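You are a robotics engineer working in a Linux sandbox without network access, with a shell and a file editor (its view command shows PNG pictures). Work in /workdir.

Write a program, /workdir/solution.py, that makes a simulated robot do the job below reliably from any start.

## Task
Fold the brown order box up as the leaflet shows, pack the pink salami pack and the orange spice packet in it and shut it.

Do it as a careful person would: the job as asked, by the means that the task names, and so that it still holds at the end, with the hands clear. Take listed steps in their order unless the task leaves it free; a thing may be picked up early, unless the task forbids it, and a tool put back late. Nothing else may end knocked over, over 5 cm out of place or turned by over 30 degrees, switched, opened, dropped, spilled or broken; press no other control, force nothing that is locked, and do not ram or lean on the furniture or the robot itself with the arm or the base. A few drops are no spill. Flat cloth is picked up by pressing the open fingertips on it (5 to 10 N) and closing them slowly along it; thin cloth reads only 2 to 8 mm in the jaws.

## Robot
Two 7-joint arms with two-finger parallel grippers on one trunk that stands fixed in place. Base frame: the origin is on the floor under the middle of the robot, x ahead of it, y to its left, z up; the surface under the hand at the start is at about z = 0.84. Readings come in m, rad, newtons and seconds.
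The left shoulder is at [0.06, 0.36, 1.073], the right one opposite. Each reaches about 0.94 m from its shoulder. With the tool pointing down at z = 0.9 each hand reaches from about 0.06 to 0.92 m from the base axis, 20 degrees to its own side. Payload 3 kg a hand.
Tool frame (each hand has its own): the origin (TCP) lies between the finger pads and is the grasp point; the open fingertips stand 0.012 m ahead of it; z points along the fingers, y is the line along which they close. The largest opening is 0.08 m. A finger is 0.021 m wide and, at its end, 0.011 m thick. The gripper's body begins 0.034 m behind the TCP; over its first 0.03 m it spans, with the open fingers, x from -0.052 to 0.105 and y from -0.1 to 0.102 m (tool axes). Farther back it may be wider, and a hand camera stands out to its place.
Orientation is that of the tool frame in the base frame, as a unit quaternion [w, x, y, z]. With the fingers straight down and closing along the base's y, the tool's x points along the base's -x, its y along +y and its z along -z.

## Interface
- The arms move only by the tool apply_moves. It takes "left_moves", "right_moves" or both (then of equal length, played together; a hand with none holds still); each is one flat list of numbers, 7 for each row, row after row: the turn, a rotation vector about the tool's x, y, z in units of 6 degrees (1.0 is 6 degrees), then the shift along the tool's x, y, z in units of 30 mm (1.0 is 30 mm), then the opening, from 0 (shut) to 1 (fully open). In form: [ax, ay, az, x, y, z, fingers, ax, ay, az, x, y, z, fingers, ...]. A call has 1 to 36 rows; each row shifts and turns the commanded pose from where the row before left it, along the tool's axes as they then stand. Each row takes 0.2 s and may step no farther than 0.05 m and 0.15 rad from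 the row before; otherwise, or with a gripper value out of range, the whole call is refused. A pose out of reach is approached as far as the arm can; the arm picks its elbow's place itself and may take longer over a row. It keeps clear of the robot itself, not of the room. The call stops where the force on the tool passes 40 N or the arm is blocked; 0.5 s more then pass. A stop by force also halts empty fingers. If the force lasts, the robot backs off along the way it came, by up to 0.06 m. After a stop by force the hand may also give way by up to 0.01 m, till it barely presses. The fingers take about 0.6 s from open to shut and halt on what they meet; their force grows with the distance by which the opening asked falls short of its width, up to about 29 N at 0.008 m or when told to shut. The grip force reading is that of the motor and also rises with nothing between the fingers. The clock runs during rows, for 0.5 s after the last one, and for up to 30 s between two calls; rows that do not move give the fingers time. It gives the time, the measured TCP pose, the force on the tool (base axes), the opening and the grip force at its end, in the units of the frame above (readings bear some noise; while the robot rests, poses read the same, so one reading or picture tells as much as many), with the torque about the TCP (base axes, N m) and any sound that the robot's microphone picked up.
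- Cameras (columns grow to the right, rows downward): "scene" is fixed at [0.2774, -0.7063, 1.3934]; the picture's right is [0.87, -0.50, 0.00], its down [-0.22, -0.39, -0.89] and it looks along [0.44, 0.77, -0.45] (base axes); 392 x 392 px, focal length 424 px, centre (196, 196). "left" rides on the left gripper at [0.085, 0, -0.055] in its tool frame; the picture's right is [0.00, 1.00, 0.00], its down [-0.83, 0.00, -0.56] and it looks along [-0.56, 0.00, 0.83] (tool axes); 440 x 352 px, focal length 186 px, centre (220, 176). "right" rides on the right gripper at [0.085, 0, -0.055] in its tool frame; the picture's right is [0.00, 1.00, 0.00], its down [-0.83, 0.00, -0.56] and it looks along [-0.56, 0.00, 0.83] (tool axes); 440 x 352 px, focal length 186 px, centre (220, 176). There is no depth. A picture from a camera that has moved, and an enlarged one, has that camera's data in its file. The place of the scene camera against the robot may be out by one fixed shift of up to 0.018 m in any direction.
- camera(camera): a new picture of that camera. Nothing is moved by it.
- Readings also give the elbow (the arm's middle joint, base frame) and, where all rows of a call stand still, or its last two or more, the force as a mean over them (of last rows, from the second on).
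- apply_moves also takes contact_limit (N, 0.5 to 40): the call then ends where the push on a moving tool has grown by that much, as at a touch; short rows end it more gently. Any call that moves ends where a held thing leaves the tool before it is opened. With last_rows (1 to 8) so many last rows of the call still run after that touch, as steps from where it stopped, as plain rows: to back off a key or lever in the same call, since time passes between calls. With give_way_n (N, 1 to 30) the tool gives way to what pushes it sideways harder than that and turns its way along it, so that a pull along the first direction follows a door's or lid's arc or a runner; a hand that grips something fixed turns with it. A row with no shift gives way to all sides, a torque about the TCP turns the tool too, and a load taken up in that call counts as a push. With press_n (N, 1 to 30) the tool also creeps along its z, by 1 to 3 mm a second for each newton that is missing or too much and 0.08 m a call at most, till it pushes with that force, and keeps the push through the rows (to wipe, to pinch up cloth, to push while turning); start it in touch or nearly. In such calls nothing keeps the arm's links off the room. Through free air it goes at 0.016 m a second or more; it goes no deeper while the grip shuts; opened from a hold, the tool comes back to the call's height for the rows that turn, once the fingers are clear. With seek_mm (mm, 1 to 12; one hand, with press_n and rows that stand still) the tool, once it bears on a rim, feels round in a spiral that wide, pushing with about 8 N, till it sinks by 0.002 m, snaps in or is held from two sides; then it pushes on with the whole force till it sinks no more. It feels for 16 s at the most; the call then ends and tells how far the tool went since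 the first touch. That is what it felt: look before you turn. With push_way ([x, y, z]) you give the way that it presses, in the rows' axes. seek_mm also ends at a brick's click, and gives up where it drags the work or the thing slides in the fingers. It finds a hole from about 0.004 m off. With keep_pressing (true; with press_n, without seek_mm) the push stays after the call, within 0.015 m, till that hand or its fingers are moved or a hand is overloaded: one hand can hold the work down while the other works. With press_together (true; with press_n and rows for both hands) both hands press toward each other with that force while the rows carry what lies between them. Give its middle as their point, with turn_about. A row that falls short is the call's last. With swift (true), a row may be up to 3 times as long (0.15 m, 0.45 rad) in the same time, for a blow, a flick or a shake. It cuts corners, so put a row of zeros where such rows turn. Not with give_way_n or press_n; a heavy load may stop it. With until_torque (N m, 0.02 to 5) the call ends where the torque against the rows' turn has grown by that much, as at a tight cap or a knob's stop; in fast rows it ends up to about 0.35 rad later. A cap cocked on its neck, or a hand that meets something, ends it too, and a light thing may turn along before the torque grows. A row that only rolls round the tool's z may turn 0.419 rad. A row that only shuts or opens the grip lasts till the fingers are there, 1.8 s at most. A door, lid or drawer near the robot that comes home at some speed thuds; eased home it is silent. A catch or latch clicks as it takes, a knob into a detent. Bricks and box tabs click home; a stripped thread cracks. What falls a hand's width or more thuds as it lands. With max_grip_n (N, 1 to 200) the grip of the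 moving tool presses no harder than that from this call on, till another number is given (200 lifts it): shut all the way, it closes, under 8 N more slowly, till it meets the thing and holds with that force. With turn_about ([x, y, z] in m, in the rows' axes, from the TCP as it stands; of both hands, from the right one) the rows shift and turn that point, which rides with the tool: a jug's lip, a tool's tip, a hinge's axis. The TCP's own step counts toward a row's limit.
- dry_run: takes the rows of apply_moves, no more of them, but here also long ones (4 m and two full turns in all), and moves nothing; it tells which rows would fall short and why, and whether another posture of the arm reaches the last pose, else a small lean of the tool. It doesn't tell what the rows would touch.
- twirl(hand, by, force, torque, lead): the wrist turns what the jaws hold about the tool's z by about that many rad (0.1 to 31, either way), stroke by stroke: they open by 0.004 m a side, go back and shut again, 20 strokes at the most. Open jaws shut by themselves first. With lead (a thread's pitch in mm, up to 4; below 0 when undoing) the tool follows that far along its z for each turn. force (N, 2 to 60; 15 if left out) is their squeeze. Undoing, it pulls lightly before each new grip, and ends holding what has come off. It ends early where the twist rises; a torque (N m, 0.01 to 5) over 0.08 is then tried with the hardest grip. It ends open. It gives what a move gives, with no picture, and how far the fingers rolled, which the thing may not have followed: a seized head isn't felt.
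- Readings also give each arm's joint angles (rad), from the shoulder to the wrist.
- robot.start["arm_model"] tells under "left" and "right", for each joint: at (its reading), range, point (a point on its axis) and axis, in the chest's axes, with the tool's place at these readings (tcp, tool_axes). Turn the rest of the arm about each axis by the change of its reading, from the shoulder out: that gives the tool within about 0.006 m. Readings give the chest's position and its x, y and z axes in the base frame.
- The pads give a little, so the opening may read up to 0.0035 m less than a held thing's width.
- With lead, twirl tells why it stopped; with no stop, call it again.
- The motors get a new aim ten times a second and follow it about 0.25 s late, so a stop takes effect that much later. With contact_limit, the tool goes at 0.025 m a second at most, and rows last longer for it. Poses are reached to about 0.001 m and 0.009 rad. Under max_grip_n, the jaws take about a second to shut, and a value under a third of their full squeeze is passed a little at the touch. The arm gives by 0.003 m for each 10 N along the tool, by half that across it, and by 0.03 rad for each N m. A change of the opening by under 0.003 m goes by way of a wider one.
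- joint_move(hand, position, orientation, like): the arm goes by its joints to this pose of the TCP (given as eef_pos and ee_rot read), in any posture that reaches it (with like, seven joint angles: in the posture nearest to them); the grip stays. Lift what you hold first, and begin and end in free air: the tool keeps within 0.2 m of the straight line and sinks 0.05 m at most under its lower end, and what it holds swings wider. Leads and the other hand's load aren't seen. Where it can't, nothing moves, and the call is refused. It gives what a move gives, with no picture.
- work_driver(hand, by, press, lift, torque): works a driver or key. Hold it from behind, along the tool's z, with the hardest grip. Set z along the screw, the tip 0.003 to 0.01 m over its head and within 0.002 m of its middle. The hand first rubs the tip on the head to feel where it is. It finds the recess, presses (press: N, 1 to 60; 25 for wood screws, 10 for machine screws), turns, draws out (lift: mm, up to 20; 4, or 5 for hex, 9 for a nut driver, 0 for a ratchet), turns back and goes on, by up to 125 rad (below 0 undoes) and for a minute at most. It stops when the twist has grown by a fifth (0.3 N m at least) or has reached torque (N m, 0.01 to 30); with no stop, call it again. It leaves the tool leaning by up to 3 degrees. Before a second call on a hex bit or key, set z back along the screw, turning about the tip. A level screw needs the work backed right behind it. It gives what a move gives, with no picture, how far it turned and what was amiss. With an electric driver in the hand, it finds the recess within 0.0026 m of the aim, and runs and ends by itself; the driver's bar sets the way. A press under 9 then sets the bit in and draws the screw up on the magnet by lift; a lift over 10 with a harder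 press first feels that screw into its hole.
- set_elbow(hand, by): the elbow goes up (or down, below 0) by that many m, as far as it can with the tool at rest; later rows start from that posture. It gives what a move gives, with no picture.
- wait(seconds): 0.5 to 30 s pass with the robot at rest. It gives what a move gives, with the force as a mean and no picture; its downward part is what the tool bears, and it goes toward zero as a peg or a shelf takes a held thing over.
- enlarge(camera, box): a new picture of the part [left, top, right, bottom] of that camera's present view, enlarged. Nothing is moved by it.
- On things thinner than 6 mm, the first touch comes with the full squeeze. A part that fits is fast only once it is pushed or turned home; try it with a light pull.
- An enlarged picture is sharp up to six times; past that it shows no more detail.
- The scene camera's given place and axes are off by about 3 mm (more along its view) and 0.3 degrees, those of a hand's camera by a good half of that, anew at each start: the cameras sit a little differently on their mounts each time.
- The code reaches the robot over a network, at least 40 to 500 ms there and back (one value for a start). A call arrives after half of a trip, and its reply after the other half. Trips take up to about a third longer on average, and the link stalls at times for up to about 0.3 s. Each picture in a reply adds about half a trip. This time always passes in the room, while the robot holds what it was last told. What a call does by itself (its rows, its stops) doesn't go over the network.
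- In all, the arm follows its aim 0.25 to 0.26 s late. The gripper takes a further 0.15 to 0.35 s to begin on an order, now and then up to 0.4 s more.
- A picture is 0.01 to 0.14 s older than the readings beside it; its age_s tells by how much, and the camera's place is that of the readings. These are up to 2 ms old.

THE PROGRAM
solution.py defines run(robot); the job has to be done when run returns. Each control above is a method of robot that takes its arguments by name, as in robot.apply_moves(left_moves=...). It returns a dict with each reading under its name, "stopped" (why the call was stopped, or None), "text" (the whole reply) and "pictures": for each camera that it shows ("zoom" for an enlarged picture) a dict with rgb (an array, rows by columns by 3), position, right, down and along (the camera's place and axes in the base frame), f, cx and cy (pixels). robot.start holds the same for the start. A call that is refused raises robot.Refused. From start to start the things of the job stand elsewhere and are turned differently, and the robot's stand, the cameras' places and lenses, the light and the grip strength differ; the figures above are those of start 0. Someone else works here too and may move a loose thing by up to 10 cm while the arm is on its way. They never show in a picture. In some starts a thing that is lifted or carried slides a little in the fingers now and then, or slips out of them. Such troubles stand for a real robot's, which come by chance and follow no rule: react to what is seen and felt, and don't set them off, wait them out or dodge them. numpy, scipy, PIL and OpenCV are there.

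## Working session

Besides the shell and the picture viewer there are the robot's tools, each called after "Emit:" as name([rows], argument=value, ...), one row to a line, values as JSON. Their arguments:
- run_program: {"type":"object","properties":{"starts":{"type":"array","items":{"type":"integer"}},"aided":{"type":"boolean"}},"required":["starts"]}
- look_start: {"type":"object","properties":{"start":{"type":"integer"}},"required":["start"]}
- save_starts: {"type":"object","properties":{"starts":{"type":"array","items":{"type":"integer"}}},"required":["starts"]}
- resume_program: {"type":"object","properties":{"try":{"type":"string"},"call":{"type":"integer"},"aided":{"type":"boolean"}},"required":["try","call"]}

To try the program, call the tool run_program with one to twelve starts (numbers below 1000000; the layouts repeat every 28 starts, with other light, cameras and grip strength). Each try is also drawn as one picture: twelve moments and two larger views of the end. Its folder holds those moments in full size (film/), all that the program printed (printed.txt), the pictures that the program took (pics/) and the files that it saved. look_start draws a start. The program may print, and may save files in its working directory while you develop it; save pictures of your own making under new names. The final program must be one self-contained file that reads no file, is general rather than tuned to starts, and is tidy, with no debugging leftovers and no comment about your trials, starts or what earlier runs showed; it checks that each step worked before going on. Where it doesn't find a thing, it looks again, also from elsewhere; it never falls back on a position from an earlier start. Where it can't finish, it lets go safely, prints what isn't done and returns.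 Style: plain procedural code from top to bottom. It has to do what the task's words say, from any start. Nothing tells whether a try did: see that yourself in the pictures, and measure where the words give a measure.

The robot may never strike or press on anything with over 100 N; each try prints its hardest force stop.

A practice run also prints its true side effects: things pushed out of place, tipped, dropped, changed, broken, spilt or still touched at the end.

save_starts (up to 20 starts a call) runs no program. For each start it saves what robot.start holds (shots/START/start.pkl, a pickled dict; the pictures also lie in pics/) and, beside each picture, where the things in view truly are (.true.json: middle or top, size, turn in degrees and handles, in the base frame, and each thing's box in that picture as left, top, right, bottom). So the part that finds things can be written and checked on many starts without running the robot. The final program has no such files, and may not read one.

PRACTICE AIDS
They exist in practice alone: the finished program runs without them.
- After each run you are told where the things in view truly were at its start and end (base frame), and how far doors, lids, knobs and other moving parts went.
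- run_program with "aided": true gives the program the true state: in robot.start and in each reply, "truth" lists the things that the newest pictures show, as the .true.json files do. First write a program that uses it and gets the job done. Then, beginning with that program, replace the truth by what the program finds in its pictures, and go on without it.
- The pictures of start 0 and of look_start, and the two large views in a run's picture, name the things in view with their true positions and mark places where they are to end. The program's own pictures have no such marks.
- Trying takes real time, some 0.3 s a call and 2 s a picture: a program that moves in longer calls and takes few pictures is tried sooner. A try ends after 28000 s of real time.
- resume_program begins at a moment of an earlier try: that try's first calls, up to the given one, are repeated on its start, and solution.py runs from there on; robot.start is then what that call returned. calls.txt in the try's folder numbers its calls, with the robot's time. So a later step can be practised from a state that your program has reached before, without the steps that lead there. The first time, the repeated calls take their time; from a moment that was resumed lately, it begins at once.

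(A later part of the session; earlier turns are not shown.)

Emit:
run_program(starts=[70,72,73,74,75,76,78,80,81,82,83,253])

```text
start 70: the program ran to its end; ended at 932 s after 418 calls; force stops 0; side effects: none; picture: runs/080_start70/film.png
truly, at the start (base frame, m): brown order box middle [0.607, 0.181, 0.841], turned -86.0 degrees; pink salami pack middle [0.621, -0.201, 0.853], turned -22.0 degrees; brown order box inside top [0.611, 0.181, 0.843], turned -86.0 degrees; orange spice packet middle [0.662, -0.13, 0.852], turned -31.0 degrees; brown order box left inner wall middle [0.595, 0.366, 0.841], turned to -0.0 degrees (shut 90.0, open 0.0); brown order box left wall top middle [0.597, 0.334, 0.841], turned to -0.0 degrees (shut 90.0, open 0.0); brown order box left outer wall middle [0.599, 0.3, 0.841], turned to -0.0 degrees (shut 90.0, open 0.0); brown order box left back ear middle [0.676, 0.291, 0.841], turned to 0.0 degrees (shut 90.0, open 0.0); brown order box left front ear middle [0.525, 0.281, 0.841], turned to -0.0 degrees (shut 90.0, open 0.0); brown order box left lid wing middle [0.752, 0.29, 0.841], turned to 0.0 degrees (shut 90.0, open 0.0); brown order box back wall middle [0.684, 0.186, 0.841], turned to -0.0 degrees (shut 90.0, open 0.0); brown order box front wall middle [0.531, 0.176, 0.841], turned to 0.0 degrees (shut 90.0, open 0.0); brown order box lid middle [0.759, 0.191, 0.841], turned to -0.0 degrees (shut 90.0, open 0.0); small steel tray middle [0.639, -0.165, 0.846], turned -26.0 degrees; brown order box tuck flap middle [0.831, 0.196, 0.841], turned to -0.0 degrees (shut 90.0, open 0.0); brown order box right back ear middle [0.689, 0.081, 0.841], turned to 0.0 degrees (shut 90.0, open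 0.0)
truly, at the end (base frame, m): brown order box middle [0.586, 0.19, 0.841], turned -89.0 degrees; brown order box left wall top middle [0.585, 0.276, 0.902], turned to 91.8 degrees (shut 90.0, open 0.0); brown order box right wall top middle [0.587, 0.105, 0.902], turned to 91.1 degrees (shut 90.0, open 0.0); brown order box left outer wall middle [0.584, 0.279, 0.872], turned to 89.5 degrees (shut 90.0, open 0.0); brown order box left lid wing middle [0.588, 0.267, 0.878], turned to 92.1 degrees (shut 90.0, open 0.0); brown order box left inner wall middle [0.585, 0.272, 0.873], turned to 87.5 degrees (shut 90.0, open 0.0); brown order box right outer wall middle [0.587, 0.102, 0.872], turned to 89.5 degrees (shut 90.0, open 0.0); brown order box right lid wing middle [0.591, 0.114, 0.878], turned to 91.7 degrees (shut 90.0, open 0.0); brown order box right inner wall middle [0.587, 0.109, 0.873], turned to 88.2 degrees (shut 90.0, open 0.0); brown order box lid middle [0.588, 0.19, 0.9], turned to 93.2 degrees (shut 90.0, open 0.0); brown order box back wall middle [0.633, 0.191, 0.872], turned to 89.6 degrees (shut 90.0, open 0.0); brown order box front wall middle [0.54, 0.19, 0.872], turned to 91.0 degrees (shut 90.0, open 0.0); small steel tray middle [0.639, -0.165, 0.846], turned -26.0 degrees; order box leaflet middle [0.873, -0.154, 0.973], turned -89.0 degrees
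truly, parts that move: brown order box left inner wall turns from 90 (shut) to 0 (open) degrees: -0 at the start, -0 to 110.1 on the way, 87.5 at the end; brown order box left wall top turns from 90 (shut) to 0 (open) degrees: -0 at the start, -0 to 94.2 on the way, 91.8 at the end; brown order box left outer wall turns from 90 (shut) to 0 (open) degrees: -0 at the start, -1.4 to 90.4 on the way, 89.5 at the end; brown order box left back ear turns from 90 (shut) to 0 (open) degrees: 0 at the start, -3.4 to 159.8 on the way, 89.4 at the end; brown order box left front ear turns from 90 (shut) to 0 (open) degrees: -0 at the start, -31.1 to 166.6 on the way, 89.4 at the end; brown order box left lid wing turns from 90 (shut) to 0 (open) degrees: 0 at the start, -0.5 to 172 on the way, 92.1 at the end; brown order box back wall turns from 90 (shut) to 0 (open) degrees: -0 at the start, -0 to 138.2 on the way, 89.6 at the end; brown order box front wall turns from 90 (shut) to 0 (open) degrees: 0 at the start, 0 to 150.7 on the way, 91 at the end
The box is folded, packed and shut.

start 72: the program ran to its end; ended at 904 s after 419 calls; force stops 0; side effects: none; picture: runs/080_start72/film.png
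truly, at the start (base frame, m): brown order box middle [0.668, 0.142, 0.841], turned -76.0 degrees; pink salami pack middle [0.678, -0.263, 0.853], turned -151.0 degrees; brown order box inside top [0.672, 0.143, 0.843], turned -76.0 degrees; orange spice packet middle [0.708, -0.339, 0.852], turned -160.0 degrees; small steel tray middle [0.695, -0.299, 0.846], turned -155.0 degrees; brown order box left outer wall middle [0.638, 0.257, 0.841], turned to -0.0 degrees (shut 90.0, open 0.0); brown order box left front ear middle [0.568, 0.225, 0.841], turned to -0.0 degrees (shut 90.0, open 0.0); brown order box left wall top middle [0.63, 0.29, 0.841], turned to -0.0 degrees (shut 90.0, open 0.0); brown order box front wall middle [0.593, 0.123, 0.841], turned to 0.0 degrees (shut 90.0, open 0.0); brown order box left back ear middle [0.715, 0.263, 0.841], turned to 0.0 degrees (shut 90.0, open 0.0); brown order box left inner wall middle [0.621, 0.322, 0.841], turned to -0.0 degrees (shut 90.0, open 0.0); brown order box back wall middle [0.742, 0.161, 0.841], turned to -0.0 degrees (shut 90.0, open 0.0); brown order box right front ear middle [0.621, 0.022, 0.841], turned to -0.0 degrees (shut 90.0, open 0.0); brown order box left lid wing middle [0.79, 0.276, 0.841], turned to 0.0 degrees (shut 90.0, open 0.0); brown order box right inner wall middle [0.714, -0.038, 0.841], turned to -0.0 degrees (shut 90.0, open 0.0); brown order box lid middle [0.815, 0.18, 0.841], turned to -0.0 degrees (shut 90.0, open 0.0)
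truly, at the end (base frame, m): brown order box middle [0.617, 0.136, 0.841], turned -92.0 degrees; brown order box left wall top middle [0.62, 0.221, 0.902], turned to 92.4 degrees (shut 90.0, open 0.0); brown order box right wall top middle [0.615, 0.05, 0.902], turned to 91.9 degrees (shut 90.0, open 0.0); brown order box left outer wall middle [0.62, 0.224, 0.872], turned to 89.6 degrees (shut 90.0, open 0.0); brown order box left inner wall middle [0.62, 0.217, 0.873], turned to 87.0 degrees (shut 90.0, open 0.0); brown order box right outer wall middle [0.615, 0.047, 0.872], turned to 89.5 degrees (shut 90.0, open 0.0); brown order box right inner wall middle [0.615, 0.054, 0.873], turned to 87.5 degrees (shut 90.0, open 0.0); brown order box lid middle [0.62, 0.136, 0.9], turned to 93.6 degrees (shut 90.0, open 0.0); brown order box back wall middle [0.664, 0.134, 0.872], turned to 89.3 degrees (shut 90.0, open 0.0); brown order box front wall middle [0.572, 0.137, 0.872], turned to 91.2 degrees (shut 90.0, open 0.0); small steel tray middle [0.695, -0.299, 0.846], turned -155.0 degrees; order box leaflet middle [0.927, -0.265, 0.973], turned -90.0 degrees
truly, parts that move: brown order box left outer wall turns from 90 (shut) to 0 (open) degrees: -0 at the start, -1.4 to 90.4 on the way, 89.6 at the end; brown order box left front ear turns from 90 (shut) to 0 (open) degrees: -0 at the start, -32 to 168.6 on the way, 89.4 at the end; brown order box left wall top turns from 90 (shut) to 0 (open) degrees: -0 at the start, -0 to 94.5 on the way, 92.4 at the end; brown order box front wall turns from 90 (shut) to 0 (open) degrees: 0 at the start, -0.5 to 151.1 on the way, 91.2 at the end; brown order box left back ear turns from 90 (shut) to 0 (open) degrees: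 0 at the start, -3 to 160 on the way, 89.4 at the end; brown order box left inner wall turns from 90 (shut) to 0 (open) degrees: -0 at the start, -0 to 110.5 on the way, 87 at the end; brown order box back wall turns from 90 (shut) to 0 (open) degrees: -0 at the start, -0.7 to 137.9 on the way, 89.3 at the end; brown order box right front ear turns from 90 (shut) to 0 (open) degrees: -0 at the start, -32 to 163.3 on the way, 89.3 at the end
The box is folded, packed and shut.

start 73: the program ran to its end; ended at 793 s after 411 calls; force stops 0; side effects: none; picture: runs/080_start73/film.png
truly, at the start (base frame, m): brown order box middle [0.657, 0.246, 0.841], turned -79.0 degrees; pink salami pack middle [0.648, -0.169, 0.853], turned -45.0 degrees; brown order box inside top [0.661, 0.247, 0.843], turned -79.0 degrees; orange spice packet middle [0.713, -0.118, 0.852], turned -53.0 degrees; brown order box left front ear middle [0.562, 0.334, 0.841], turned to -0.0 degrees (shut 90.0, open 0.0); brown order box front wall middle [0.582, 0.231, 0.841], turned to -0.0 degrees (shut 90.0, open 0.0); small steel tray middle [0.678, -0.142, 0.846], turned -49.0 degrees; brown order box left outer wall middle [0.634, 0.363, 0.841], turned to -0.0 degrees (shut 90.0, open 0.0); brown order box left wall top middle [0.627, 0.396, 0.841], turned to -0.0 degrees (shut 90.0, open 0.0); brown order box left inner wall middle [0.62, 0.428, 0.841], turned to -0.0 degrees (shut 90.0, open 0.0); order box leaflet middle [0.927, -0.165, 0.973], turned -90.0 degrees; brown order box right front ear middle [0.604, 0.128, 0.841], turned to -0.0 degrees (shut 90.0, open 0.0); brown order box left back ear middle [0.71, 0.364, 0.841], turned to 0.0 degrees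 (shut 90.0, open 0.0); brown order box right inner wall middle [0.693, 0.064, 0.841], turned to -0.0 degrees (shut 90.0, open 0.0); brown order box back wall middle [0.733, 0.261, 0.841], turned to -0.0 degrees (shut 90.0, open 0.0); brown order box right outer wall middle [0.68, 0.129, 0.841], turned to -0.0 degrees (shut 90.0, open 0.0)
truly, at the end (base frame, m): brown order box middle [0.61, 0.123, 0.841], turned -89.0 degrees; brown order box left wall top middle [0.609, 0.208, 0.903], turned to 88.4 degrees (shut 90.0, open 0.0); brown order box right wall top middle [0.611, 0.038, 0.903], turned to 87.8 degrees (shut 90.0, open 0.0); brown order box left outer wall middle [0.609, 0.212, 0.872], turned to 89.5 degrees (shut 90.0, open 0.0); brown order box left inner wall middle [0.609, 0.205, 0.873], turned to 90.9 degrees (shut 90.0, open 0.0); brown order box right outer wall middle [0.611, 0.035, 0.872], turned to 89.5 degrees (shut 90.0, open 0.0); brown order box right inner wall middle [0.611, 0.042, 0.873], turned to 91.5 degrees (shut 90.0, open 0.0); small steel tray middle [0.678, -0.142, 0.846], turned -49.0 degrees; brown order box lid middle [0.611, 0.123, 0.9], turned to 92.6 degrees (shut 90.0, open 0.0); brown order box back wall middle [0.656, 0.124, 0.872], turned to 90.4 degrees (shut 90.0, open 0.0); brown order box front wall middle [0.564, 0.123, 0.872], turned to 90.1 degrees (shut 90.0, open 0.0); order box leaflet middle [0.927, -0.165, 0.973], turned -90.0 degrees
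truly, parts that move: brown order box left front ear turns from 90 (shut) to 0 (open) degrees: -0 at the start, -29.9 to 168.9 on the way, 89.4 at the end; brown order box front wall turns from 90 (shut) to 0 (open) degrees: -0 at the start, -0 to 150.4 on the way, 90.1 at the end; brown order box left outer wall turns from 90 (shut) to 0 (open) degrees: -0 at the start, -1.4 to 90.4 on the way, 89.5 at the end; brown order box left wall top turns from 90 (shut) to 0 (open) degrees: -0 at the start, -0 to 92.2 on the way, 88.4 at the end; brown order box left inner wall turns from 90 (shut) to 0 (open) degrees: -0 at the start, -0 to 110.3 on the way, 90.9 at the end; brown order box right front ear turns from 90 (shut) to 0 (open) degrees: -0 at the start, -30 to 164.5 on the way, 89.4 at the end; brown order box left back ear turns from 90 (shut) to 0 (open) degrees: 0 at the start, -2.8 to 160.2 on the way, 89.4 at the end; brown order box right inner wall turns from 90 (shut) to 0 (open) degrees: -0 at the start, -0 to 110.8 on the way, 91.5 at the end
The box is folded, packed and shut.

start 74: the program ran to its end; ended at 816 s after 414 calls; force stops 0; side effects: none; picture: runs/080_start74/film.png
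truly, at the start (base frame, m): brown order box middle [0.638, 0.327, 0.841], turned -104.0 degrees; pink salami pack middle [0.667, -0.127, 0.853], turned 162.0 degrees; brown order box inside top [0.642, 0.326, 0.843], turned -104.0 degrees; orange spice packet middle [0.632, -0.201, 0.852], turned 153.0 degrees; brown order box front wall middle [0.563, 0.346, 0.841], turned to 0.0 degrees (shut 90.0, open 0.0); brown order box left front ear middle [0.591, 0.448, 0.841], turned to -0.0 degrees (shut 90.0, open 0.0); brown order box left outer wall middle [0.667, 0.443, 0.841], turned to -0.0 degrees (shut 90.0, open 0.0); brown order box right front ear middle [0.539, 0.244, 0.841], turned to -0.0 degrees (shut 90.0, open 0.0); brown order box left wall top middle [0.676, 0.475, 0.841], turned to -0.0 degrees (shut 90.0, open 0.0); small steel tray middle [0.652, -0.164, 0.846], turned 158.0 degrees; brown order box back wall middle [0.712, 0.308, 0.841], turned to -0.0 degrees (shut 90.0, open 0.0); brown order box left inner wall middle [0.684, 0.507, 0.841], turned to -0.0 degrees (shut 90.0, open 0.0); brown order box right outer wall middle [0.608, 0.212, 0.841], turned to -0.0 degrees (shut 90.0, open 0.0); brown order box left back ear middle [0.737, 0.41, 0.841], turned to 0.0 degrees (shut 90.0, open 0.0); order box leaflet middle [0.877, -0.115, 0.973], turned -90.0 degrees; brown order box right wall top middle [0.6, 0.179, 0.841], turned to -0.0 degrees (shut 90.0, open 0.0)
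truly, at the end (base frame, m): brown order box middle [0.59, 0.192, 0.841], turned -89.0 degrees; brown order box left wall top middle [0.589, 0.277, 0.903], turned to 88.9 degrees (shut 90.0, open 0.0); brown order box right wall top middle [0.591, 0.106, 0.903], turned to 88.5 degrees (shut 90.0, open 0.0); brown order box left outer wall middle [0.589, 0.28, 0.872], turned to 89.5 degrees (shut 90.0, open 0.0); brown order box right outer wall middle [0.591, 0.103, 0.872], turned to 89.5 degrees (shut 90.0, open 0.0); brown order box left inner wall middle [0.59, 0.273, 0.873], turned to 90.5 degrees (shut 90.0, open 0.0); brown order box right inner wall middle [0.591, 0.11, 0.873], turned to 90.8 degrees (shut 90.0, open 0.0); brown order box lid middle [0.593, 0.192, 0.9], turned to 93.6 degrees (shut 90.0, open 0.0); brown order box back wall middle [0.637, 0.192, 0.872], turned to 89.3 degrees (shut 90.0, open 0.0); brown order box front wall middle [0.544, 0.191, 0.872], turned to 91.2 degrees (shut 90.0, open 0.0); small steel tray middle [0.652, -0.164, 0.846], turned 158.0 degrees; order box leaflet middle [0.877, -0.115, 0.973], turned -90.0 degrees
truly, parts that move: brown order box front wall turns from 90 (shut) to 0 (open) degrees: 0 at the start, 0 to 148.9 on the way, 91.2 at the end; brown order box left front ear turns from 90 (shut) to 0 (open) degrees: -0 at the start, -26 to 159.9 on the way, 89.4 at the end; brown order box left outer wall turns from 90 (shut) to 0 (open) degrees: -0 at the start, -1.4 to 90.4 on the way, 89.5 at the end; brown order box right front ear turns from 90 (shut) to 0 (open) degrees: -0 at the start, -26.1 to 166.4 on the way, 89.4 at the end; brown order box left wall top turns from 90 (shut) to 0 (open) degrees: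 -0 at the start, -0.1 to 92.4 on the way, 88.9 at the end; brown order box back wall turns from 90 (shut) to 0 (open) degrees: -0 at the start, -0 to 138 on the way, 89.3 at the end; brown order box left inner wall turns from 90 (shut) to 0 (open) degrees: -0 at the start, -0 to 110.5 on the way, 90.5 at the end; brown order box right outer wall turns from 90 (shut) to 0 (open) degrees: -0 at the start, -0.2 to 90.4 on the way, 89.5 at the end
The box is folded, packed and shut.

start 75: the program ran to its end; ended at 749 s after 410 calls; force stops 1, the hardest at 40 N; side effects: none; picture: runs/080_start75/film.png
truly, at the start (base frame, m): brown order box middle [0.618, 0.208, 0.841], turned -53.0 degrees; pink salami pack middle [0.68, -0.15, 0.853], turned 89.0 degrees; brown order box inside top [0.621, 0.211, 0.843], turned -53.0 degrees; orange spice packet middle [0.599, -0.138, 0.852], turned 80.0 degrees; brown order box left outer wall middle [0.547, 0.304, 0.841], turned to -0.0 degrees (shut 90.0, open 0.0); brown order box left back ear middle [0.616, 0.338, 0.841], turned to 0.0 degrees (shut 90.0, open 0.0); brown order box back wall middle [0.68, 0.254, 0.841], turned to -0.0 degrees (shut 90.0, open 0.0); brown order box left wall top middle [0.527, 0.331, 0.841], turned to -0.0 degrees (shut 90.0, open 0.0); brown order box left front ear middle [0.495, 0.247, 0.841], turned to -0.0 degrees (shut 90.0, open 0.0); brown order box front wall middle [0.556, 0.162, 0.841], turned to 0.0 degrees (shut 90.0, open 0.0); brown order box left inner wall middle [0.507, 0.357, 0.841], turned to -0.0 degrees (shut 90.0, open 0.0); small steel tray middle [0.64, -0.147, 0.846], turned 85.0 degrees; brown order box left lid wing middle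 [0.681, 0.378, 0.841], turned to 0.0 degrees (shut 90.0, open 0.0); brown order box lid middle [0.74, 0.299, 0.841], turned to -0.0 degrees (shut 90.0, open 0.0); brown order box right back ear middle [0.741, 0.169, 0.841], turned to 0.0 degrees (shut 90.0, open 0.0); order box leaflet middle [0.877, -0.165, 0.973], turned -90.0 degrees
truly, at the end (base frame, m): brown order box middle [0.58, 0.191, 0.841], turned -89.0 degrees; brown order box left wall top middle [0.579, 0.276, 0.903], turned to 89.6 degrees (shut 90.0, open 0.0); brown order box right wall top middle [0.581, 0.105, 0.903], turned to 88.4 degrees (shut 90.0, open 0.0); brown order box left outer wall middle [0.579, 0.279, 0.872], turned to 89.5 degrees (shut 90.0, open 0.0); brown order box left inner wall middle [0.579, 0.272, 0.873], turned to 89.8 degrees (shut 90.0, open 0.0); brown order box right outer wall middle [0.581, 0.102, 0.872], turned to 89.5 degrees (shut 90.0, open 0.0); brown order box right inner wall middle [0.581, 0.109, 0.873], turned to 90.9 degrees (shut 90.0, open 0.0); brown order box lid middle [0.581, 0.191, 0.9], turned to 92.6 degrees (shut 90.0, open 0.0); brown order box back wall middle [0.626, 0.191, 0.872], turned to 90.2 degrees (shut 90.0, open 0.0); small steel tray middle [0.64, -0.147, 0.846], turned 85.0 degrees; brown order box front wall middle [0.534, 0.19, 0.872], turned to 90.2 degrees (shut 90.0, open 0.0); order box leaflet middle [0.877, -0.165, 0.973], turned -90.0 degrees
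truly, parts that move: brown order box left outer wall turns from 90 (shut) to 0 (open) degrees: -0 at the start, -1.4 to 90.4 on the way, 89.5 at the end; brown order box left back ear turns from 90 (shut) to 0 (open) degrees: 0 at the start, -2.8 to 154.7 on the way, 89.4 at the end; brown order box back wall turns from 90 (shut) to 0 (open) degrees: -0 at the start, -0 to 137.8 on the way, 90.2 at the end; brown order box left wall top turns from 90 (shut) to 0 (open) degrees: -0 at the start, -0.1 to 91.8 on the way, 89.6 at the end; brown order box left front ear turns from 90 (shut) to 0 (open) degrees: -0 at the start, -30.6 to 164 on the way, 89.4 at the end; brown order box front wall turns from 90 (shut) to 0 (open) degrees: 0 at the start, -0.1 to 150.5 on the way, 90.2 at the end; brown order box left inner wall turns from 90 (shut) to 0 (open) degrees: -0 at the start, -0.1 to 111.5 on the way, 89.8 at the end; brown order box left lid wing turns from 90 (shut) to 0 (open) degrees: 0 at the start, -0.1 to 172 on the way, 90 at the end
The box is folded, packed and shut.

start 76: the program ran to its end; ended at 802 s after 419 calls; force stops 0; side effects: none; picture: runs/080_start76/film.png
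truly, at the start (base frame, m): brown order box middle [0.639, 0.192, 0.841], turned -93.0 degrees; pink salami pack middle [0.704, -0.237, 0.853], turned 81.0 degrees; brown order box inside top [0.643, 0.192, 0.843], turned -93.0 degrees; orange spice packet middle [0.625, -0.213, 0.852], turned 72.0 degrees; brown order box left front ear middle [0.569, 0.301, 0.841], turned to -0.0 degrees (shut 90.0, open 0.0); brown order box front wall middle [0.562, 0.196, 0.841], turned to 0.0 degrees (shut 90.0, open 0.0); small steel tray middle [0.665, -0.228, 0.846], turned 77.0 degrees; brown order box left outer wall middle [0.645, 0.311, 0.841], turned to -0.0 degrees (shut 90.0, open 0.0); brown order box left wall top middle [0.647, 0.345, 0.841], turned to -0.0 degrees (shut 90.0, open 0.0); brown order box right front ear middle [0.558, 0.091, 0.841], turned to -0.0 degrees (shut 90.0, open 0.0); brown order box left inner wall middle [0.649, 0.378, 0.841], turned to -0.0 degrees (shut 90.0, open 0.0); brown order box right inner wall middle [0.629, 0.007, 0.841], turned to -0.0 degrees (shut 90.0, open 0.0); brown order box right wall top middle [0.631, 0.039, 0.841], turned to -0.0 degrees (shut 90.0, open 0.0); brown order box left back ear middle [0.72, 0.293, 0.841], turned to 0.0 degrees (shut 90.0, open 0.0); brown order box back wall middle [0.716, 0.188, 0.841], turned to -0.0 degrees (shut 90.0, open 0.0); brown order box right outer wall middle [0.632, 0.073, 0.841], turned to -0.0 degrees (shut 90.0, open 0.0)
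truly, at the end (base frame, m): brown order box left wall top middle [0.596, 0.272, 0.903], turned to 89.4 degrees (shut 90.0, open 0.0); brown order box right wall top middle [0.595, 0.101, 0.903], turned to 89.3 degrees (shut 90.0, open 0.0); brown order box left outer wall middle [0.596, 0.275, 0.872], turned to 89.5 degrees (shut 90.0, open 0.0); brown order box left inner wall middle [0.596, 0.268, 0.873], turned to 89.9 degrees (shut 90.0, open 0.0); brown order box right outer wall middle [0.595, 0.098, 0.872], turned to 89.5 degrees (shut 90.0, open 0.0); brown order box right inner wall middle [0.595, 0.105, 0.873], turned to 90.0 degrees (shut 90.0, open 0.0); brown order box lid middle [0.599, 0.186, 0.9], turned to 94.8 degrees (shut 90.0, open 0.0); brown order box back wall middle [0.643, 0.186, 0.872], turned to 88.1 degrees (shut 90.0, open 0.0); brown order box front wall middle [0.549, 0.186, 0.872], turned to 90.1 degrees (shut 90.0, open 0.0); small steel tray middle [0.665, -0.228, 0.846], turned 77.0 degrees; order box leaflet middle [0.877, -0.215, 0.973], turned -90.0 degrees
truly, parts that move: brown order box left front ear turns from 90 (shut) to 0 (open) degrees: -0 at the start, -31.4 to 161.9 on the way, 89.4 at the end; brown order box front wall turns from 90 (shut) to 0 (open) degrees: 0 at the start, -0.1 to 150.7 on the way, 90.1 at the end; brown order box left outer wall turns from 90 (shut) to 0 (open) degrees: -0 at the start, -1.4 to 90.4 on the way, 89.5 at the end; brown order box left wall top turns from 90 (shut) to 0 (open) degrees: -0 at the start, -0 to 92.6 on the way, 89.4 at the end; brown order box right front ear turns from 90 (shut) to 0 (open) degrees: -0 at the start, -31.4 to 165.5 on the way, 89.3 at the end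; brown order box left inner wall turns from 90 (shut) to 0 (open) degrees: -0 at the start, -0 to 110.6 on the way, 89.9 at the end; brown order box right inner wall turns from 90 (shut) to 0 (open) degrees: -0 at the start, -0 to 111.9 on the way, 90 at the end; brown order box right wall top turns from 90 (shut) to 0 (open) degrees: -0 at the start, -0 to 94.4 on the way, 89.3 at the end
The box is folded, packed and shut.

start 78: the program ran to its end; ended at 927 s after 421 calls; force stops 0; side effects: none; picture: runs/080_start78/film.png
truly, at the start (base frame, m): brown order box middle [0.664, 0.378, 0.841], turned -57.0 degrees; pink salami pack middle [0.636, 0.019, 0.853], turned -169.0 degrees; brown order box inside top [0.668, 0.381, 0.843], turned -57.0 degrees; orange spice packet middle [0.641, -0.063, 0.852], turned -178.0 degrees; brown order box left front ear middle [0.544, 0.425, 0.841], turned to -0.0 degrees (shut 90.0, open 0.0); brown order box left inner wall middle [0.563, 0.534, 0.841], turned to -0.0 degrees (shut 90.0, open 0.0); brown order box left wall top middle [0.581, 0.507, 0.841], turned to -0.0 degrees (shut 90.0, open 0.0); brown order box left outer wall middle [0.599, 0.478, 0.841], turned to -0.0 degrees (shut 90.0, open 0.0); brown order box front wall middle [0.6, 0.337, 0.841], turned to 0.0 degrees (shut 90.0, open 0.0); brown order box left back ear middle [0.67, 0.508, 0.841], turned to 0.0 degrees (shut 90.0, open 0.0); brown order box back wall middle [0.729, 0.421, 0.841], turned to -0.0 degrees (shut 90.0, open 0.0); brown order box left lid wing middle [0.738, 0.544, 0.841], turned to 0.0 degrees (shut 90.0, open 0.0); brown order box right front ear middle [0.659, 0.249, 0.841], turned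 to -0.0 degrees (shut 90.0, open 0.0)
truly, at the end (base frame, m): brown order box left wall top middle [0.571, 0.315, 0.902], turned to 91.3 degrees (shut 90.0, open 0.0); brown order box right wall top middle [0.582, 0.145, 0.902], turned to 90.9 degrees (shut 90.0, open 0.0); brown order box left outer wall middle [0.571, 0.319, 0.872], turned to 89.5 degrees (shut 90.0, open 0.0); brown order box right outer wall middle [0.582, 0.142, 0.872], turned to 89.5 degrees (shut 90.0, open 0.0); brown order box left inner wall middle [0.571, 0.312, 0.873], turned to 88.1 degrees (shut 90.0, open 0.0); brown order box right inner wall middle [0.582, 0.149, 0.873], turned to 88.4 degrees (shut 90.0, open 0.0); small steel tray middle [0.641, -0.02, 0.846], turned -173.0 degrees; brown order box lid middle [0.579, 0.23, 0.9], turned to 93.5 degrees (shut 90.0, open 0.0); brown order box back wall middle [0.623, 0.233, 0.872], turned to 89.3 degrees (shut 90.0, open 0.0); brown order box front wall middle [0.531, 0.227, 0.872], turned to 91.2 degrees (shut 90.0, open 0.0); order box leaflet middle [0.863, -0.054, 0.973], turned -93.0 degrees
truly, parts that move: brown order box left front ear turns from 90 (shut) to 0 (open) degrees: -0 at the start, -31.4 to 163.6 on the way, 89.4 at the end; brown order box left inner wall turns from 90 (shut) to 0 (open) degrees: -0 at the start, -0 to 109.9 on the way, 88.1 at the end; brown order box left wall top turns from 90 (shut) to 0 (open) degrees: -0 at the start, -0 to 95 on the way, 91.3 at the end; brown order box left outer wall turns from 90 (shut) to 0 (open) degrees: -0 at the start, -1.3 to 90.4 on the way, 89.5 at the end; brown order box front wall turns from 90 (shut) to 0 (open) degrees: 0 at the start, -0.6 to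 150.7 on the way, 91.2 at the end; brown order box left back ear turns from 90 (shut) to 0 (open) degrees: 0 at the start, -2.7 to 161.6 on the way, 89.4 at the end; brown order box back wall turns from 90 (shut) to 0 (open) degrees: -0 at the start, -0 to 137.9 on the way, 89.3 at the end; brown order box left lid wing turns from 90 (shut) to 0 (open) degrees: 0 at the start, -0.1 to 172 on the way, 91.2 at the end
The box is folded, packed and shut.

start 80: the program ran to its end; ended at 782 s after 413 calls; force stops 0; side effects: none; picture: runs/080_start80/film.png
truly, at the start (base frame, m): brown order box middle [0.679, 0.269, 0.841], turned -87.0 degrees; pink salami pack middle [0.675, -0.131, 0.853], turned 68.0 degrees; brown order box inside top [0.683, 0.269, 0.843], turned -87.0 degrees; orange spice packet middle [0.604, -0.09, 0.852], turned 59.0 degrees; brown order box left front ear middle [0.599, 0.37, 0.841], turned to -0.0 degrees (shut 90.0, open 0.0); brown order box left wall top middle [0.673, 0.421, 0.841], turned to -0.0 degrees (shut 90.0, open 0.0); brown order box left inner wall middle [0.671, 0.454, 0.841], turned to -0.0 degrees (shut 90.0, open 0.0); brown order box left outer wall middle [0.674, 0.388, 0.841], turned to -0.0 degrees (shut 90.0, open 0.0); brown order box front wall middle [0.603, 0.265, 0.841], turned to 0.0 degrees (shut 90.0, open 0.0); small steel tray middle [0.639, -0.113, 0.846], turned 64.0 degrees; brown order box left back ear middle [0.75, 0.377, 0.841], turned to 0.0 degrees (shut 90.0, open 0.0); brown order box right front ear middle [0.609, 0.16, 0.841], turned to -0.0 degrees (shut 90.0, open 0.0); brown order box back wall middle [0.756, 0.272, 0.841], turned to -0.0 degrees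 (shut 90.0, open 0.0); brown order box right inner wall middle [0.688, 0.083, 0.841], turned to -0.0 degrees (shut 90.0, open 0.0); order box leaflet middle [0.877, -0.115, 0.973], turned -90.0 degrees; brown order box left lid wing middle [0.827, 0.374, 0.841], turned to 0.0 degrees (shut 90.0, open 0.0)
truly, at the end (base frame, m): brown order box middle [0.583, 0.185, 0.841], turned -89.0 degrees; brown order box left wall top middle [0.581, 0.271, 0.903], turned to 89.8 degrees (shut 90.0, open 0.0); brown order box right wall top middle [0.584, 0.1, 0.903], turned to 88.6 degrees (shut 90.0, open 0.0); brown order box left outer wall middle [0.581, 0.274, 0.872], turned to 89.5 degrees (shut 90.0, open 0.0); brown order box right outer wall middle [0.585, 0.097, 0.872], turned to 89.5 degrees (shut 90.0, open 0.0); brown order box left inner wall middle [0.581, 0.267, 0.873], turned to 89.5 degrees (shut 90.0, open 0.0); brown order box right inner wall middle [0.584, 0.104, 0.873], turned to 90.7 degrees (shut 90.0, open 0.0); brown order box lid middle [0.583, 0.185, 0.9], turned to 92.2 degrees (shut 90.0, open 0.0); small steel tray middle [0.639, -0.113, 0.846], turned 64.0 degrees; brown order box back wall middle [0.629, 0.186, 0.872], turned to 90.8 degrees (shut 90.0, open 0.0); brown order box front wall middle [0.536, 0.184, 0.872], turned to 89.7 degrees (shut 90.0, open 0.0); order box leaflet middle [0.877, -0.115, 0.973], turned -90.0 degrees
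truly, parts that move: brown order box left front ear turns from 90 (shut) to 0 (open) degrees: -0 at the start, -31.9 to 164.8 on the way, 89.4 at the end; brown order box left wall top turns from 90 (shut) to 0 (open) degrees: -0 at the start, -0 to 93 on the way, 89.8 at the end; brown order box left inner wall turns from 90 (shut) to 0 (open) degrees: -0 at the start, -0 to 110.3 on the way, 89.5 at the end; brown order box left outer wall turns from 90 (shut) to 0 (open) degrees: -0 at the start, -1.4 to 90.4 on the way, 89.5 at the end; brown order box front wall turns from 90 (shut) to 0 (open) degrees: 0 at the start, -0.3 to 151 on the way, 89.7 at the end; brown order box left back ear turns from 90 (shut) to 0 (open) degrees: 0 at the start, -3 to 163.7 on the way, 89.4 at the end; brown order box right front ear turns from 90 (shut) to 0 (open) degrees: -0 at the start, -31.9 to 163.7 on the way, 89.4 at the end; brown order box back wall turns from 90 (shut) to 0 (open) degrees: -0 at the start, -0 to 138 on the way, 90.8 at the end
The box is folded, packed and shut.

start 81: the program ran to its end; ended at 907 s after 436 calls; force stops 1, the hardest at 40 N; side effects: none; picture: runs/080_start81/film.png
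truly, at the start (base frame, m): brown order box middle [0.739, 0.231, 0.841], turned 35.0 degrees; pink salami pack middle [0.662, -0.193, 0.853], turned 143.0 degrees; brown order box inside top [0.737, 0.234, 0.843], turned 35.0 degrees; orange spice packet middle [0.605, -0.251, 0.852], turned 134.0 degrees; small steel tray middle [0.636, -0.223, 0.846], turned 139.0 degrees; brown order box left lid wing middle [0.571, 0.3, 0.841], turned to 0.0 degrees (shut 90.0, open 0.0); brown order box left back ear middle [0.61, 0.233, 0.841], turned to 0.0 degrees (shut 90.0, open 0.0); brown order box left inner wall middle [0.586, 0.125, 0.841], turned to -0.0 degrees (shut 90.0, open 0.0); brown order box left wall top middle [0.613, 0.144, 0.841], turned to -0.0 degrees (shut 90.0, open 0.0); brown order box left outer wall middle [0.641, 0.163, 0.841], turned to -0.0 degrees (shut 90.0, open 0.0); brown order box lid middle [0.653, 0.356, 0.841], turned to -0.0 degrees (shut 90.0, open 0.0); brown order box back wall middle [0.695, 0.294, 0.841], turned to -0.0 degrees (shut 90.0, open 0.0); brown order box tuck flap middle [0.612, 0.415, 0.841], turned to -0.0 degrees (shut 90.0, open 0.0); brown order box left front ear middle [0.695, 0.109, 0.841], turned to -0.0 degrees (shut 90.0, open 0.0); order box leaflet middle [0.877, -0.165, 0.973], turned -90.0 degrees
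truly, at the end (base frame, m): brown order box left wall top middle [0.591, 0.272, 0.902], turned to 91.0 degrees (shut 90.0, open 0.0); brown order box right wall top middle [0.586, 0.102, 0.903], turned to 89.9 degrees (shut 90.0, open 0.0); brown order box left outer wall middle [0.591, 0.275, 0.872], turned to 89.5 degrees (shut 90.0, open 0.0); brown order box right outer wall middle [0.585, 0.098, 0.872], turned to 89.5 degrees (shut 90.0, open 0.0); brown order box left inner wall middle [0.591, 0.268, 0.873], turned to 88.3 degrees (shut 90.0, open 0.0); brown order box right inner wall middle [0.586, 0.106, 0.873], turned to 89.4 degrees (shut 90.0, open 0.0); brown order box lid middle [0.59, 0.187, 0.9], turned to 93.6 degrees (shut 90.0, open 0.0); brown order box back wall middle [0.635, 0.185, 0.872], turned to 89.4 degrees (shut 90.0, open 0.0); brown order box front wall middle [0.542, 0.188, 0.872], turned to 91.2 degrees (shut 90.0, open 0.0); small steel tray middle [0.636, -0.223, 0.846], turned 139.0 degrees; order box leaflet middle [0.877, -0.165, 0.973], turned -90.0 degrees
truly, parts that move: brown order box left lid wing turns from 90 (shut) to 0 (open) degrees: 0 at the start, -0.6 to 172 on the way, 91.9 at the end; brown order box left back ear turns from 90 (shut) to 0 (open) degrees: 0 at the start, -3 to 160.6 on the way, 89.4 at the end; brown order box left inner wall turns from 90 (shut) to 0 (open) degrees: -0 at the start, -0 to 110.9 on the way, 88.3 at the end; brown order box left wall top turns from 90 (shut) to 0 (open) degrees: -0 at the start, -0.2 to 94.2 on the way, 91 at the end; brown order box left outer wall turns from 90 (shut) to 0 (open) degrees: -0 at the start, -1.5 to 90.3 on the way, 89.5 at the end; brown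 order box lid turns from 90 (shut) to 0 (open) degrees: -0 at the start, -95.9 to 93.6 on the way, 93.6 at the end; brown order box back wall turns from 90 (shut) to 0 (open) degrees: -0 at the start, -0 to 138.1 on the way, 89.4 at the end; brown order box tuck flap turns from 90 (shut) to 0 (open) degrees: -0 at the start, -7.1 to 110.2 on the way, 85.8 at the end
The box is folded, packed and shut.

start 82: the program ran to its end; ended at 819 s after 411 calls; force stops 0; side effects: none; picture: runs/080_start82/film.png
truly, at the start (base frame, m): brown order box middle [0.611, 0.271, 0.841], turned -88.0 degrees; pink salami pack middle [0.642, -0.118, 0.853], turned 0.0 degrees; brown order box inside top [0.615, 0.271, 0.843], turned -88.0 degrees; orange spice packet middle [0.653, -0.037, 0.852], turned -9.0 degrees; brown order box front wall middle [0.535, 0.269, 0.841], turned to 0.0 degrees (shut 90.0, open 0.0); brown order box left front ear middle [0.533, 0.374, 0.841], turned to -0.0 degrees (shut 90.0, open 0.0); brown order box right front ear middle [0.539, 0.164, 0.841], turned to -0.0 degrees (shut 90.0, open 0.0); small steel tray middle [0.645, -0.079, 0.846], turned -4.0 degrees; brown order box left outer wall middle [0.608, 0.39, 0.841], turned to -0.0 degrees (shut 90.0, open 0.0); brown order box left wall top middle [0.607, 0.424, 0.841], turned to -0.0 degrees (shut 90.0, open 0.0); brown order box right outer wall middle [0.615, 0.152, 0.841], turned to -0.0 degrees (shut 90.0, open 0.0); brown order box left inner wall middle [0.606, 0.457, 0.841], turned to -0.0 degrees (shut 90.0, open 0.0); brown order box back wall middle [0.689, 0.274, 0.841], turned to -0.0 degrees (shut 90.0, open 0.0); brown order box right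 wall top middle [0.616, 0.118, 0.841], turned to -0.0 degrees (shut 90.0, open 0.0); brown order box right inner wall middle [0.617, 0.086, 0.841], turned to -0.0 degrees (shut 90.0, open 0.0); brown order box left back ear middle [0.684, 0.378, 0.841], turned to 0.0 degrees (shut 90.0, open 0.0)
truly, at the end (base frame, m): brown order box middle [0.583, 0.185, 0.841], turned -89.0 degrees; brown order box left wall top middle [0.582, 0.27, 0.902], turned to 91.0 degrees (shut 90.0, open 0.0); brown order box right wall top middle [0.585, 0.099, 0.903], turned to 89.9 degrees (shut 90.0, open 0.0); brown order box left outer wall middle [0.582, 0.273, 0.872], turned to 89.5 degrees (shut 90.0, open 0.0); brown order box left inner wall middle [0.582, 0.266, 0.873], turned to 88.4 degrees (shut 90.0, open 0.0); brown order box right outer wall middle [0.585, 0.096, 0.872], turned to 89.5 degrees (shut 90.0, open 0.0); brown order box right inner wall middle [0.584, 0.103, 0.873], turned to 89.4 degrees (shut 90.0, open 0.0); small steel tray middle [0.645, -0.079, 0.846], turned -5.0 degrees; brown order box lid middle [0.585, 0.185, 0.9], turned to 93.5 degrees (shut 90.0, open 0.0); brown order box back wall middle [0.63, 0.185, 0.872], turned to 89.4 degrees (shut 90.0, open 0.0); brown order box front wall middle [0.537, 0.184, 0.872], turned to 91.1 degrees (shut 90.0, open 0.0); order box leaflet middle [0.868, -0.099, 0.973], turned -89.0 degrees
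truly, parts that move: brown order box front wall turns from 90 (shut) to 0 (open) degrees: 0 at the start, -0.1 to 150.9 on the way, 91.1 at the end; brown order box left front ear turns from 90 (shut) to 0 (open) degrees: -0 at the start, -31.8 to 165.1 on the way, 89.4 at the end; brown order box right front ear turns from 90 (shut) to 0 (open) degrees: -0 at the start, -31.8 to 164.7 on the way, 89.4 at the end; brown order box left outer wall turns from 90 (shut) to 0 (open) degrees: -0 at the start, -1.4 to 90.4 on the way, 89.5 at the end; brown order box left wall top turns from 90 (shut) to 0 (open) degrees: -0 at the start, -0.1 to 94 on the way, 91 at the end; brown order box right outer wall turns from 90 (shut) to 0 (open) degrees: -0 at the start, -0.2 to 90.4 on the way, 89.5 at the end; brown order box left inner wall turns from 90 (shut) to 0 (open) degrees: -0 at the start, -0.1 to 110.3 on the way, 88.4 at the end; brown order box back wall turns from 90 (shut) to 0 (open) degrees: -0 at the start, -0 to 137.9 on the way, 89.4 at the end
The box is folded, packed and shut.

start 83: the program ran to its end; ended at 822 s after 406 calls; force stops 0; side effects: none; picture: runs/080_start83/film.png
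truly, at the start (base frame, m): brown order box middle [0.614, 0.18, 0.841], turned -77.0 degrees; pink salami pack middle [0.618, -0.15, 0.853], turned -100.0 degrees; brown order box inside top [0.618, 0.181, 0.843], turned -77.0 degrees; orange spice packet middle [0.696, -0.175, 0.852], turned -109.0 degrees; small steel tray middle [0.657, -0.16, 0.846], turned -104.0 degrees; order box leaflet middle [0.877, -0.165, 0.973], turned -90.0 degrees; brown order box left outer wall middle [0.588, 0.296, 0.841], turned to -0.0 degrees (shut 90.0, open 0.0); brown order box left front ear middle [0.518, 0.266, 0.841], turned to -0.0 degrees (shut 90.0, open 0.0); brown order box left wall top middle [0.581, 0.329, 0.841], turned to -0.0 degrees (shut 90.0, open 0.0); brown order box front wall middle [0.54, 0.163, 0.841], turned to 0.0 degrees (shut 90.0, open 0.0); brown order box left back ear middle [0.665, 0.299, 0.841], turned to 0.0 degrees (shut 90.0, open 0.0); brown order box back wall middle [0.69, 0.197, 0.841], turned to -0.0 degrees (shut 90.0, open 0.0); brown order box left inner wall middle [0.574, 0.361, 0.841], turned to -0.0 degrees (shut 90.0, open 0.0); brown order box left lid wing middle [0.741, 0.31, 0.841], turned to 0.0 degrees (shut 90.0, open 0.0); brown order box lid middle [0.763, 0.213, 0.841], turned to -0.0 degrees (shut 90.0, open 0.0); brown order box right front ear middle [0.564, 0.061, 0.841], turned to -0.0 degrees (shut 90.0, open 0.0)
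truly, at the end (base frame, m): brown order box middle [0.587, 0.182, 0.841], turned -91.0 degrees; brown order box left wall top middle [0.588, 0.267, 0.902], turned to 90.7 degrees (shut 90.0, open 0.0); brown order box right wall top middle [0.586, 0.097, 0.903], turned to 89.5 degrees (shut 90.0, open 0.0); brown order box left outer wall middle [0.588, 0.271, 0.872], turned to 89.5 degrees (shut 90.0, open 0.0); brown order box left lid wing middle [0.591, 0.258, 0.878], turned to 91.7 degrees (shut 90.0, open 0.0); brown order box left inner wall middle [0.588, 0.264, 0.873], turned to 88.6 degrees (shut 90.0, open 0.0); brown order box right outer wall middle [0.586, 0.094, 0.872], turned to 89.5 degrees (shut 90.0, open 0.0); brown order box right inner wall middle [0.586, 0.101, 0.873], turned to 89.8 degrees (shut 90.0, open 0.0); brown order box lid middle [0.589, 0.182, 0.9], turned to 93.3 degrees (shut 90.0, open 0.0); brown order box back wall middle [0.634, 0.182, 0.872], turned to 89.7 degrees (shut 90.0, open 0.0); brown order box front wall middle [0.541, 0.183, 0.872], turned to 90.9 degrees (shut 90.0, open 0.0); small steel tray middle [0.657, -0.16, 0.846], turned -104.0 degrees; order box leaflet middle [0.877, -0.165, 0.973], turned -90.0 degrees
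truly, parts that move: brown order box left outer wall turns from 90 (shut) to 0 (open) degrees: -0 at the start, -1.4 to 90.4 on the way, 89.5 at the end; brown order box left front ear turns from 90 (shut) to 0 (open) degrees: -0 at the start, -31.9 to 164.4 on the way, 89.4 at the end; brown order box left wall top turns from 90 (shut) to 0 (open) degrees: -0 at the start, -0 to 94 on the way, 90.7 at the end; brown order box front wall turns from 90 (shut) to 0 (open) degrees: 0 at the start, -0.1 to 150.9 on the way, 90.9 at the end; brown order box left back ear turns from 90 (shut) to 0 (open) degrees: 0 at the start, -2.9 to 166.1 on the way, 89.4 at the end; brown order box back wall turns from 90 (shut) to 0 (open) degrees: -0 at the start, -0 to 137.9 on the way, 89.7 at the end; brown order box left inner wall turns from 90 (shut) to 0 (open) degrees: -0 at the start, -0 to 109.7 on the way, 88.6 at the end; brown order box left lid wing turns from 90 (shut) to 0 (open) degrees: 0 at the start, -0.2 to 172 on the way, 91.7 at the end
The box is folded, packed and shut.

start 253: the program ran to its end; ended at 910 s after 489 calls; force stops 0; side effects: none; picture: runs/080_start253/film.png
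truly, at the start (base frame, m): brown order box middle [0.251, 0.674, 0.841], turned -41.0 degrees; pink salami pack middle [0.594, 0.234, 0.853], turned -36.0 degrees; brown order box inside top [0.253, 0.677, 0.843], turned -41.0 degrees; orange spice packet middle [0.65, 0.293, 0.852], turned -45.0 degrees; brown order box right inner wall middle [0.391, 0.552, 0.841], turned to -0.0 degrees (shut 90.0, open 0.0); brown order box right wall top middle [0.366, 0.574, 0.841], turned to -0.0 degrees (shut 90.0, open 0.0); brown order box right outer wall middle [0.341, 0.596, 0.841], turned to -0.0 degrees (shut 90.0, open 0.0); brown order box right back ear middle [0.38, 0.662, 0.841], turned to 0.0 degrees (shut 90.0, open 0.0); brown order box right front ear middle [0.281, 0.548, 0.841], turned to -0.0 degrees (shut 90.0, open 0.0); brown order box right lid wing middle [0.425, 0.724, 0.841], turned to 0.0 degrees (shut 90.0, open 0.0); small steel tray middle [0.619, 0.264, 0.846], turned -40.0 degrees; brown order box back wall middle [0.301, 0.732, 0.841], turned to -0.0 degrees (shut 90.0, open 0.0); order box leaflet middle [0.737, 0.503, 0.973], turned -45.0 degrees; brown order box front wall middle [0.201, 0.616, 0.841], turned to 0.0 degrees (shut 90.0, open 0.0); brown order box lid middle [0.35, 0.789, 0.841], turned to -0.0 degrees (shut 90.0, open 0.0); brown order box tuck flap middle [0.397, 0.843, 0.841], turned to -0.0 degrees (shut 90.0, open 0.0)
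truly, at the end (base frame, m): brown order box middle [0.418, 0.498, 0.841], turned -91.0 degrees; brown order box left wall top middle [0.42, 0.584, 0.903], turned to 88.6 degrees (shut 90.0, open 0.0); brown order box right wall top middle [0.416, 0.413, 0.903], turned to 88.5 degrees (shut 90.0, open 0.0); brown order box left outer wall middle [0.42, 0.587, 0.872], turned to 89.5 degrees (shut 90.0, open 0.0); brown order box right outer wall middle [0.416, 0.41, 0.872], turned to 89.5 degrees (shut 90.0, open 0.0); brown order box left inner wall middle [0.42, 0.58, 0.873], turned to 90.8 degrees (shut 90.0, open 0.0); brown order box right inner wall middle [0.416, 0.417, 0.873], turned to 90.8 degrees (shut 90.0, open 0.0); brown order box lid middle [0.42, 0.498, 0.9], turned to 93.4 degrees (shut 90.0, open 0.0); brown order box back wall middle [0.465, 0.497, 0.872], turned to 89.5 degrees (shut 90.0, open 0.0); brown order box front wall middle [0.372, 0.499, 0.872], turned to 91.1 degrees (shut 90.0, open 0.0); small steel tray middle [0.619, 0.264, 0.846], turned -40.0 degrees; measuring jug middle [0.622, 0.947, 0.912], turned -45.0 degrees; order box leaflet middle [0.737, 0.503, 0.973], turned -45.0 degrees; washing-up liquid middle [0.523, 1.075, 0.952], turned -45.0 degrees
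truly, parts that move: brown order box right inner wall turns from 90 (shut) to 0 (open) degrees: -0 at the start, -0 to 110.7 on the way, 90.8 at the end; brown order box right wall top turns from 90 (shut) to 0 (open) degrees: -0 at the start, -0 to 94 on the way, 88.5 at the end; brown order box right outer wall turns from 90 (shut) to 0 (open) degrees: -0 at the start, -0.2 to 90.4 on the way, 89.5 at the end; brown order box right back ear turns from 90 (shut) to 0 (open) degrees: 0 at the start, -1.3 to 158.6 on the way, 89.4 at the end; brown order box right front ear turns from 90 (shut) to 0 (open) degrees: -0 at the start, -33.5 to 161.2 on the way, 89.4 at the end; brown order box right lid wing turns from 90 (shut) to 0 (open) degrees: 0 at the start, 0 to 172 on the way, 91.2 at the end; brown order box back wall turns from 90 (shut) to 0 (open) degrees: -0 at the start, -0 to 137.6 on the way, 89.5 at the end; brown order box front wall turns from 90 (shut) to 0 (open) degrees: 0 at the start, 0 to 151.3 on the way, 91.1 at the end
The box is folded, packed and shut.
```

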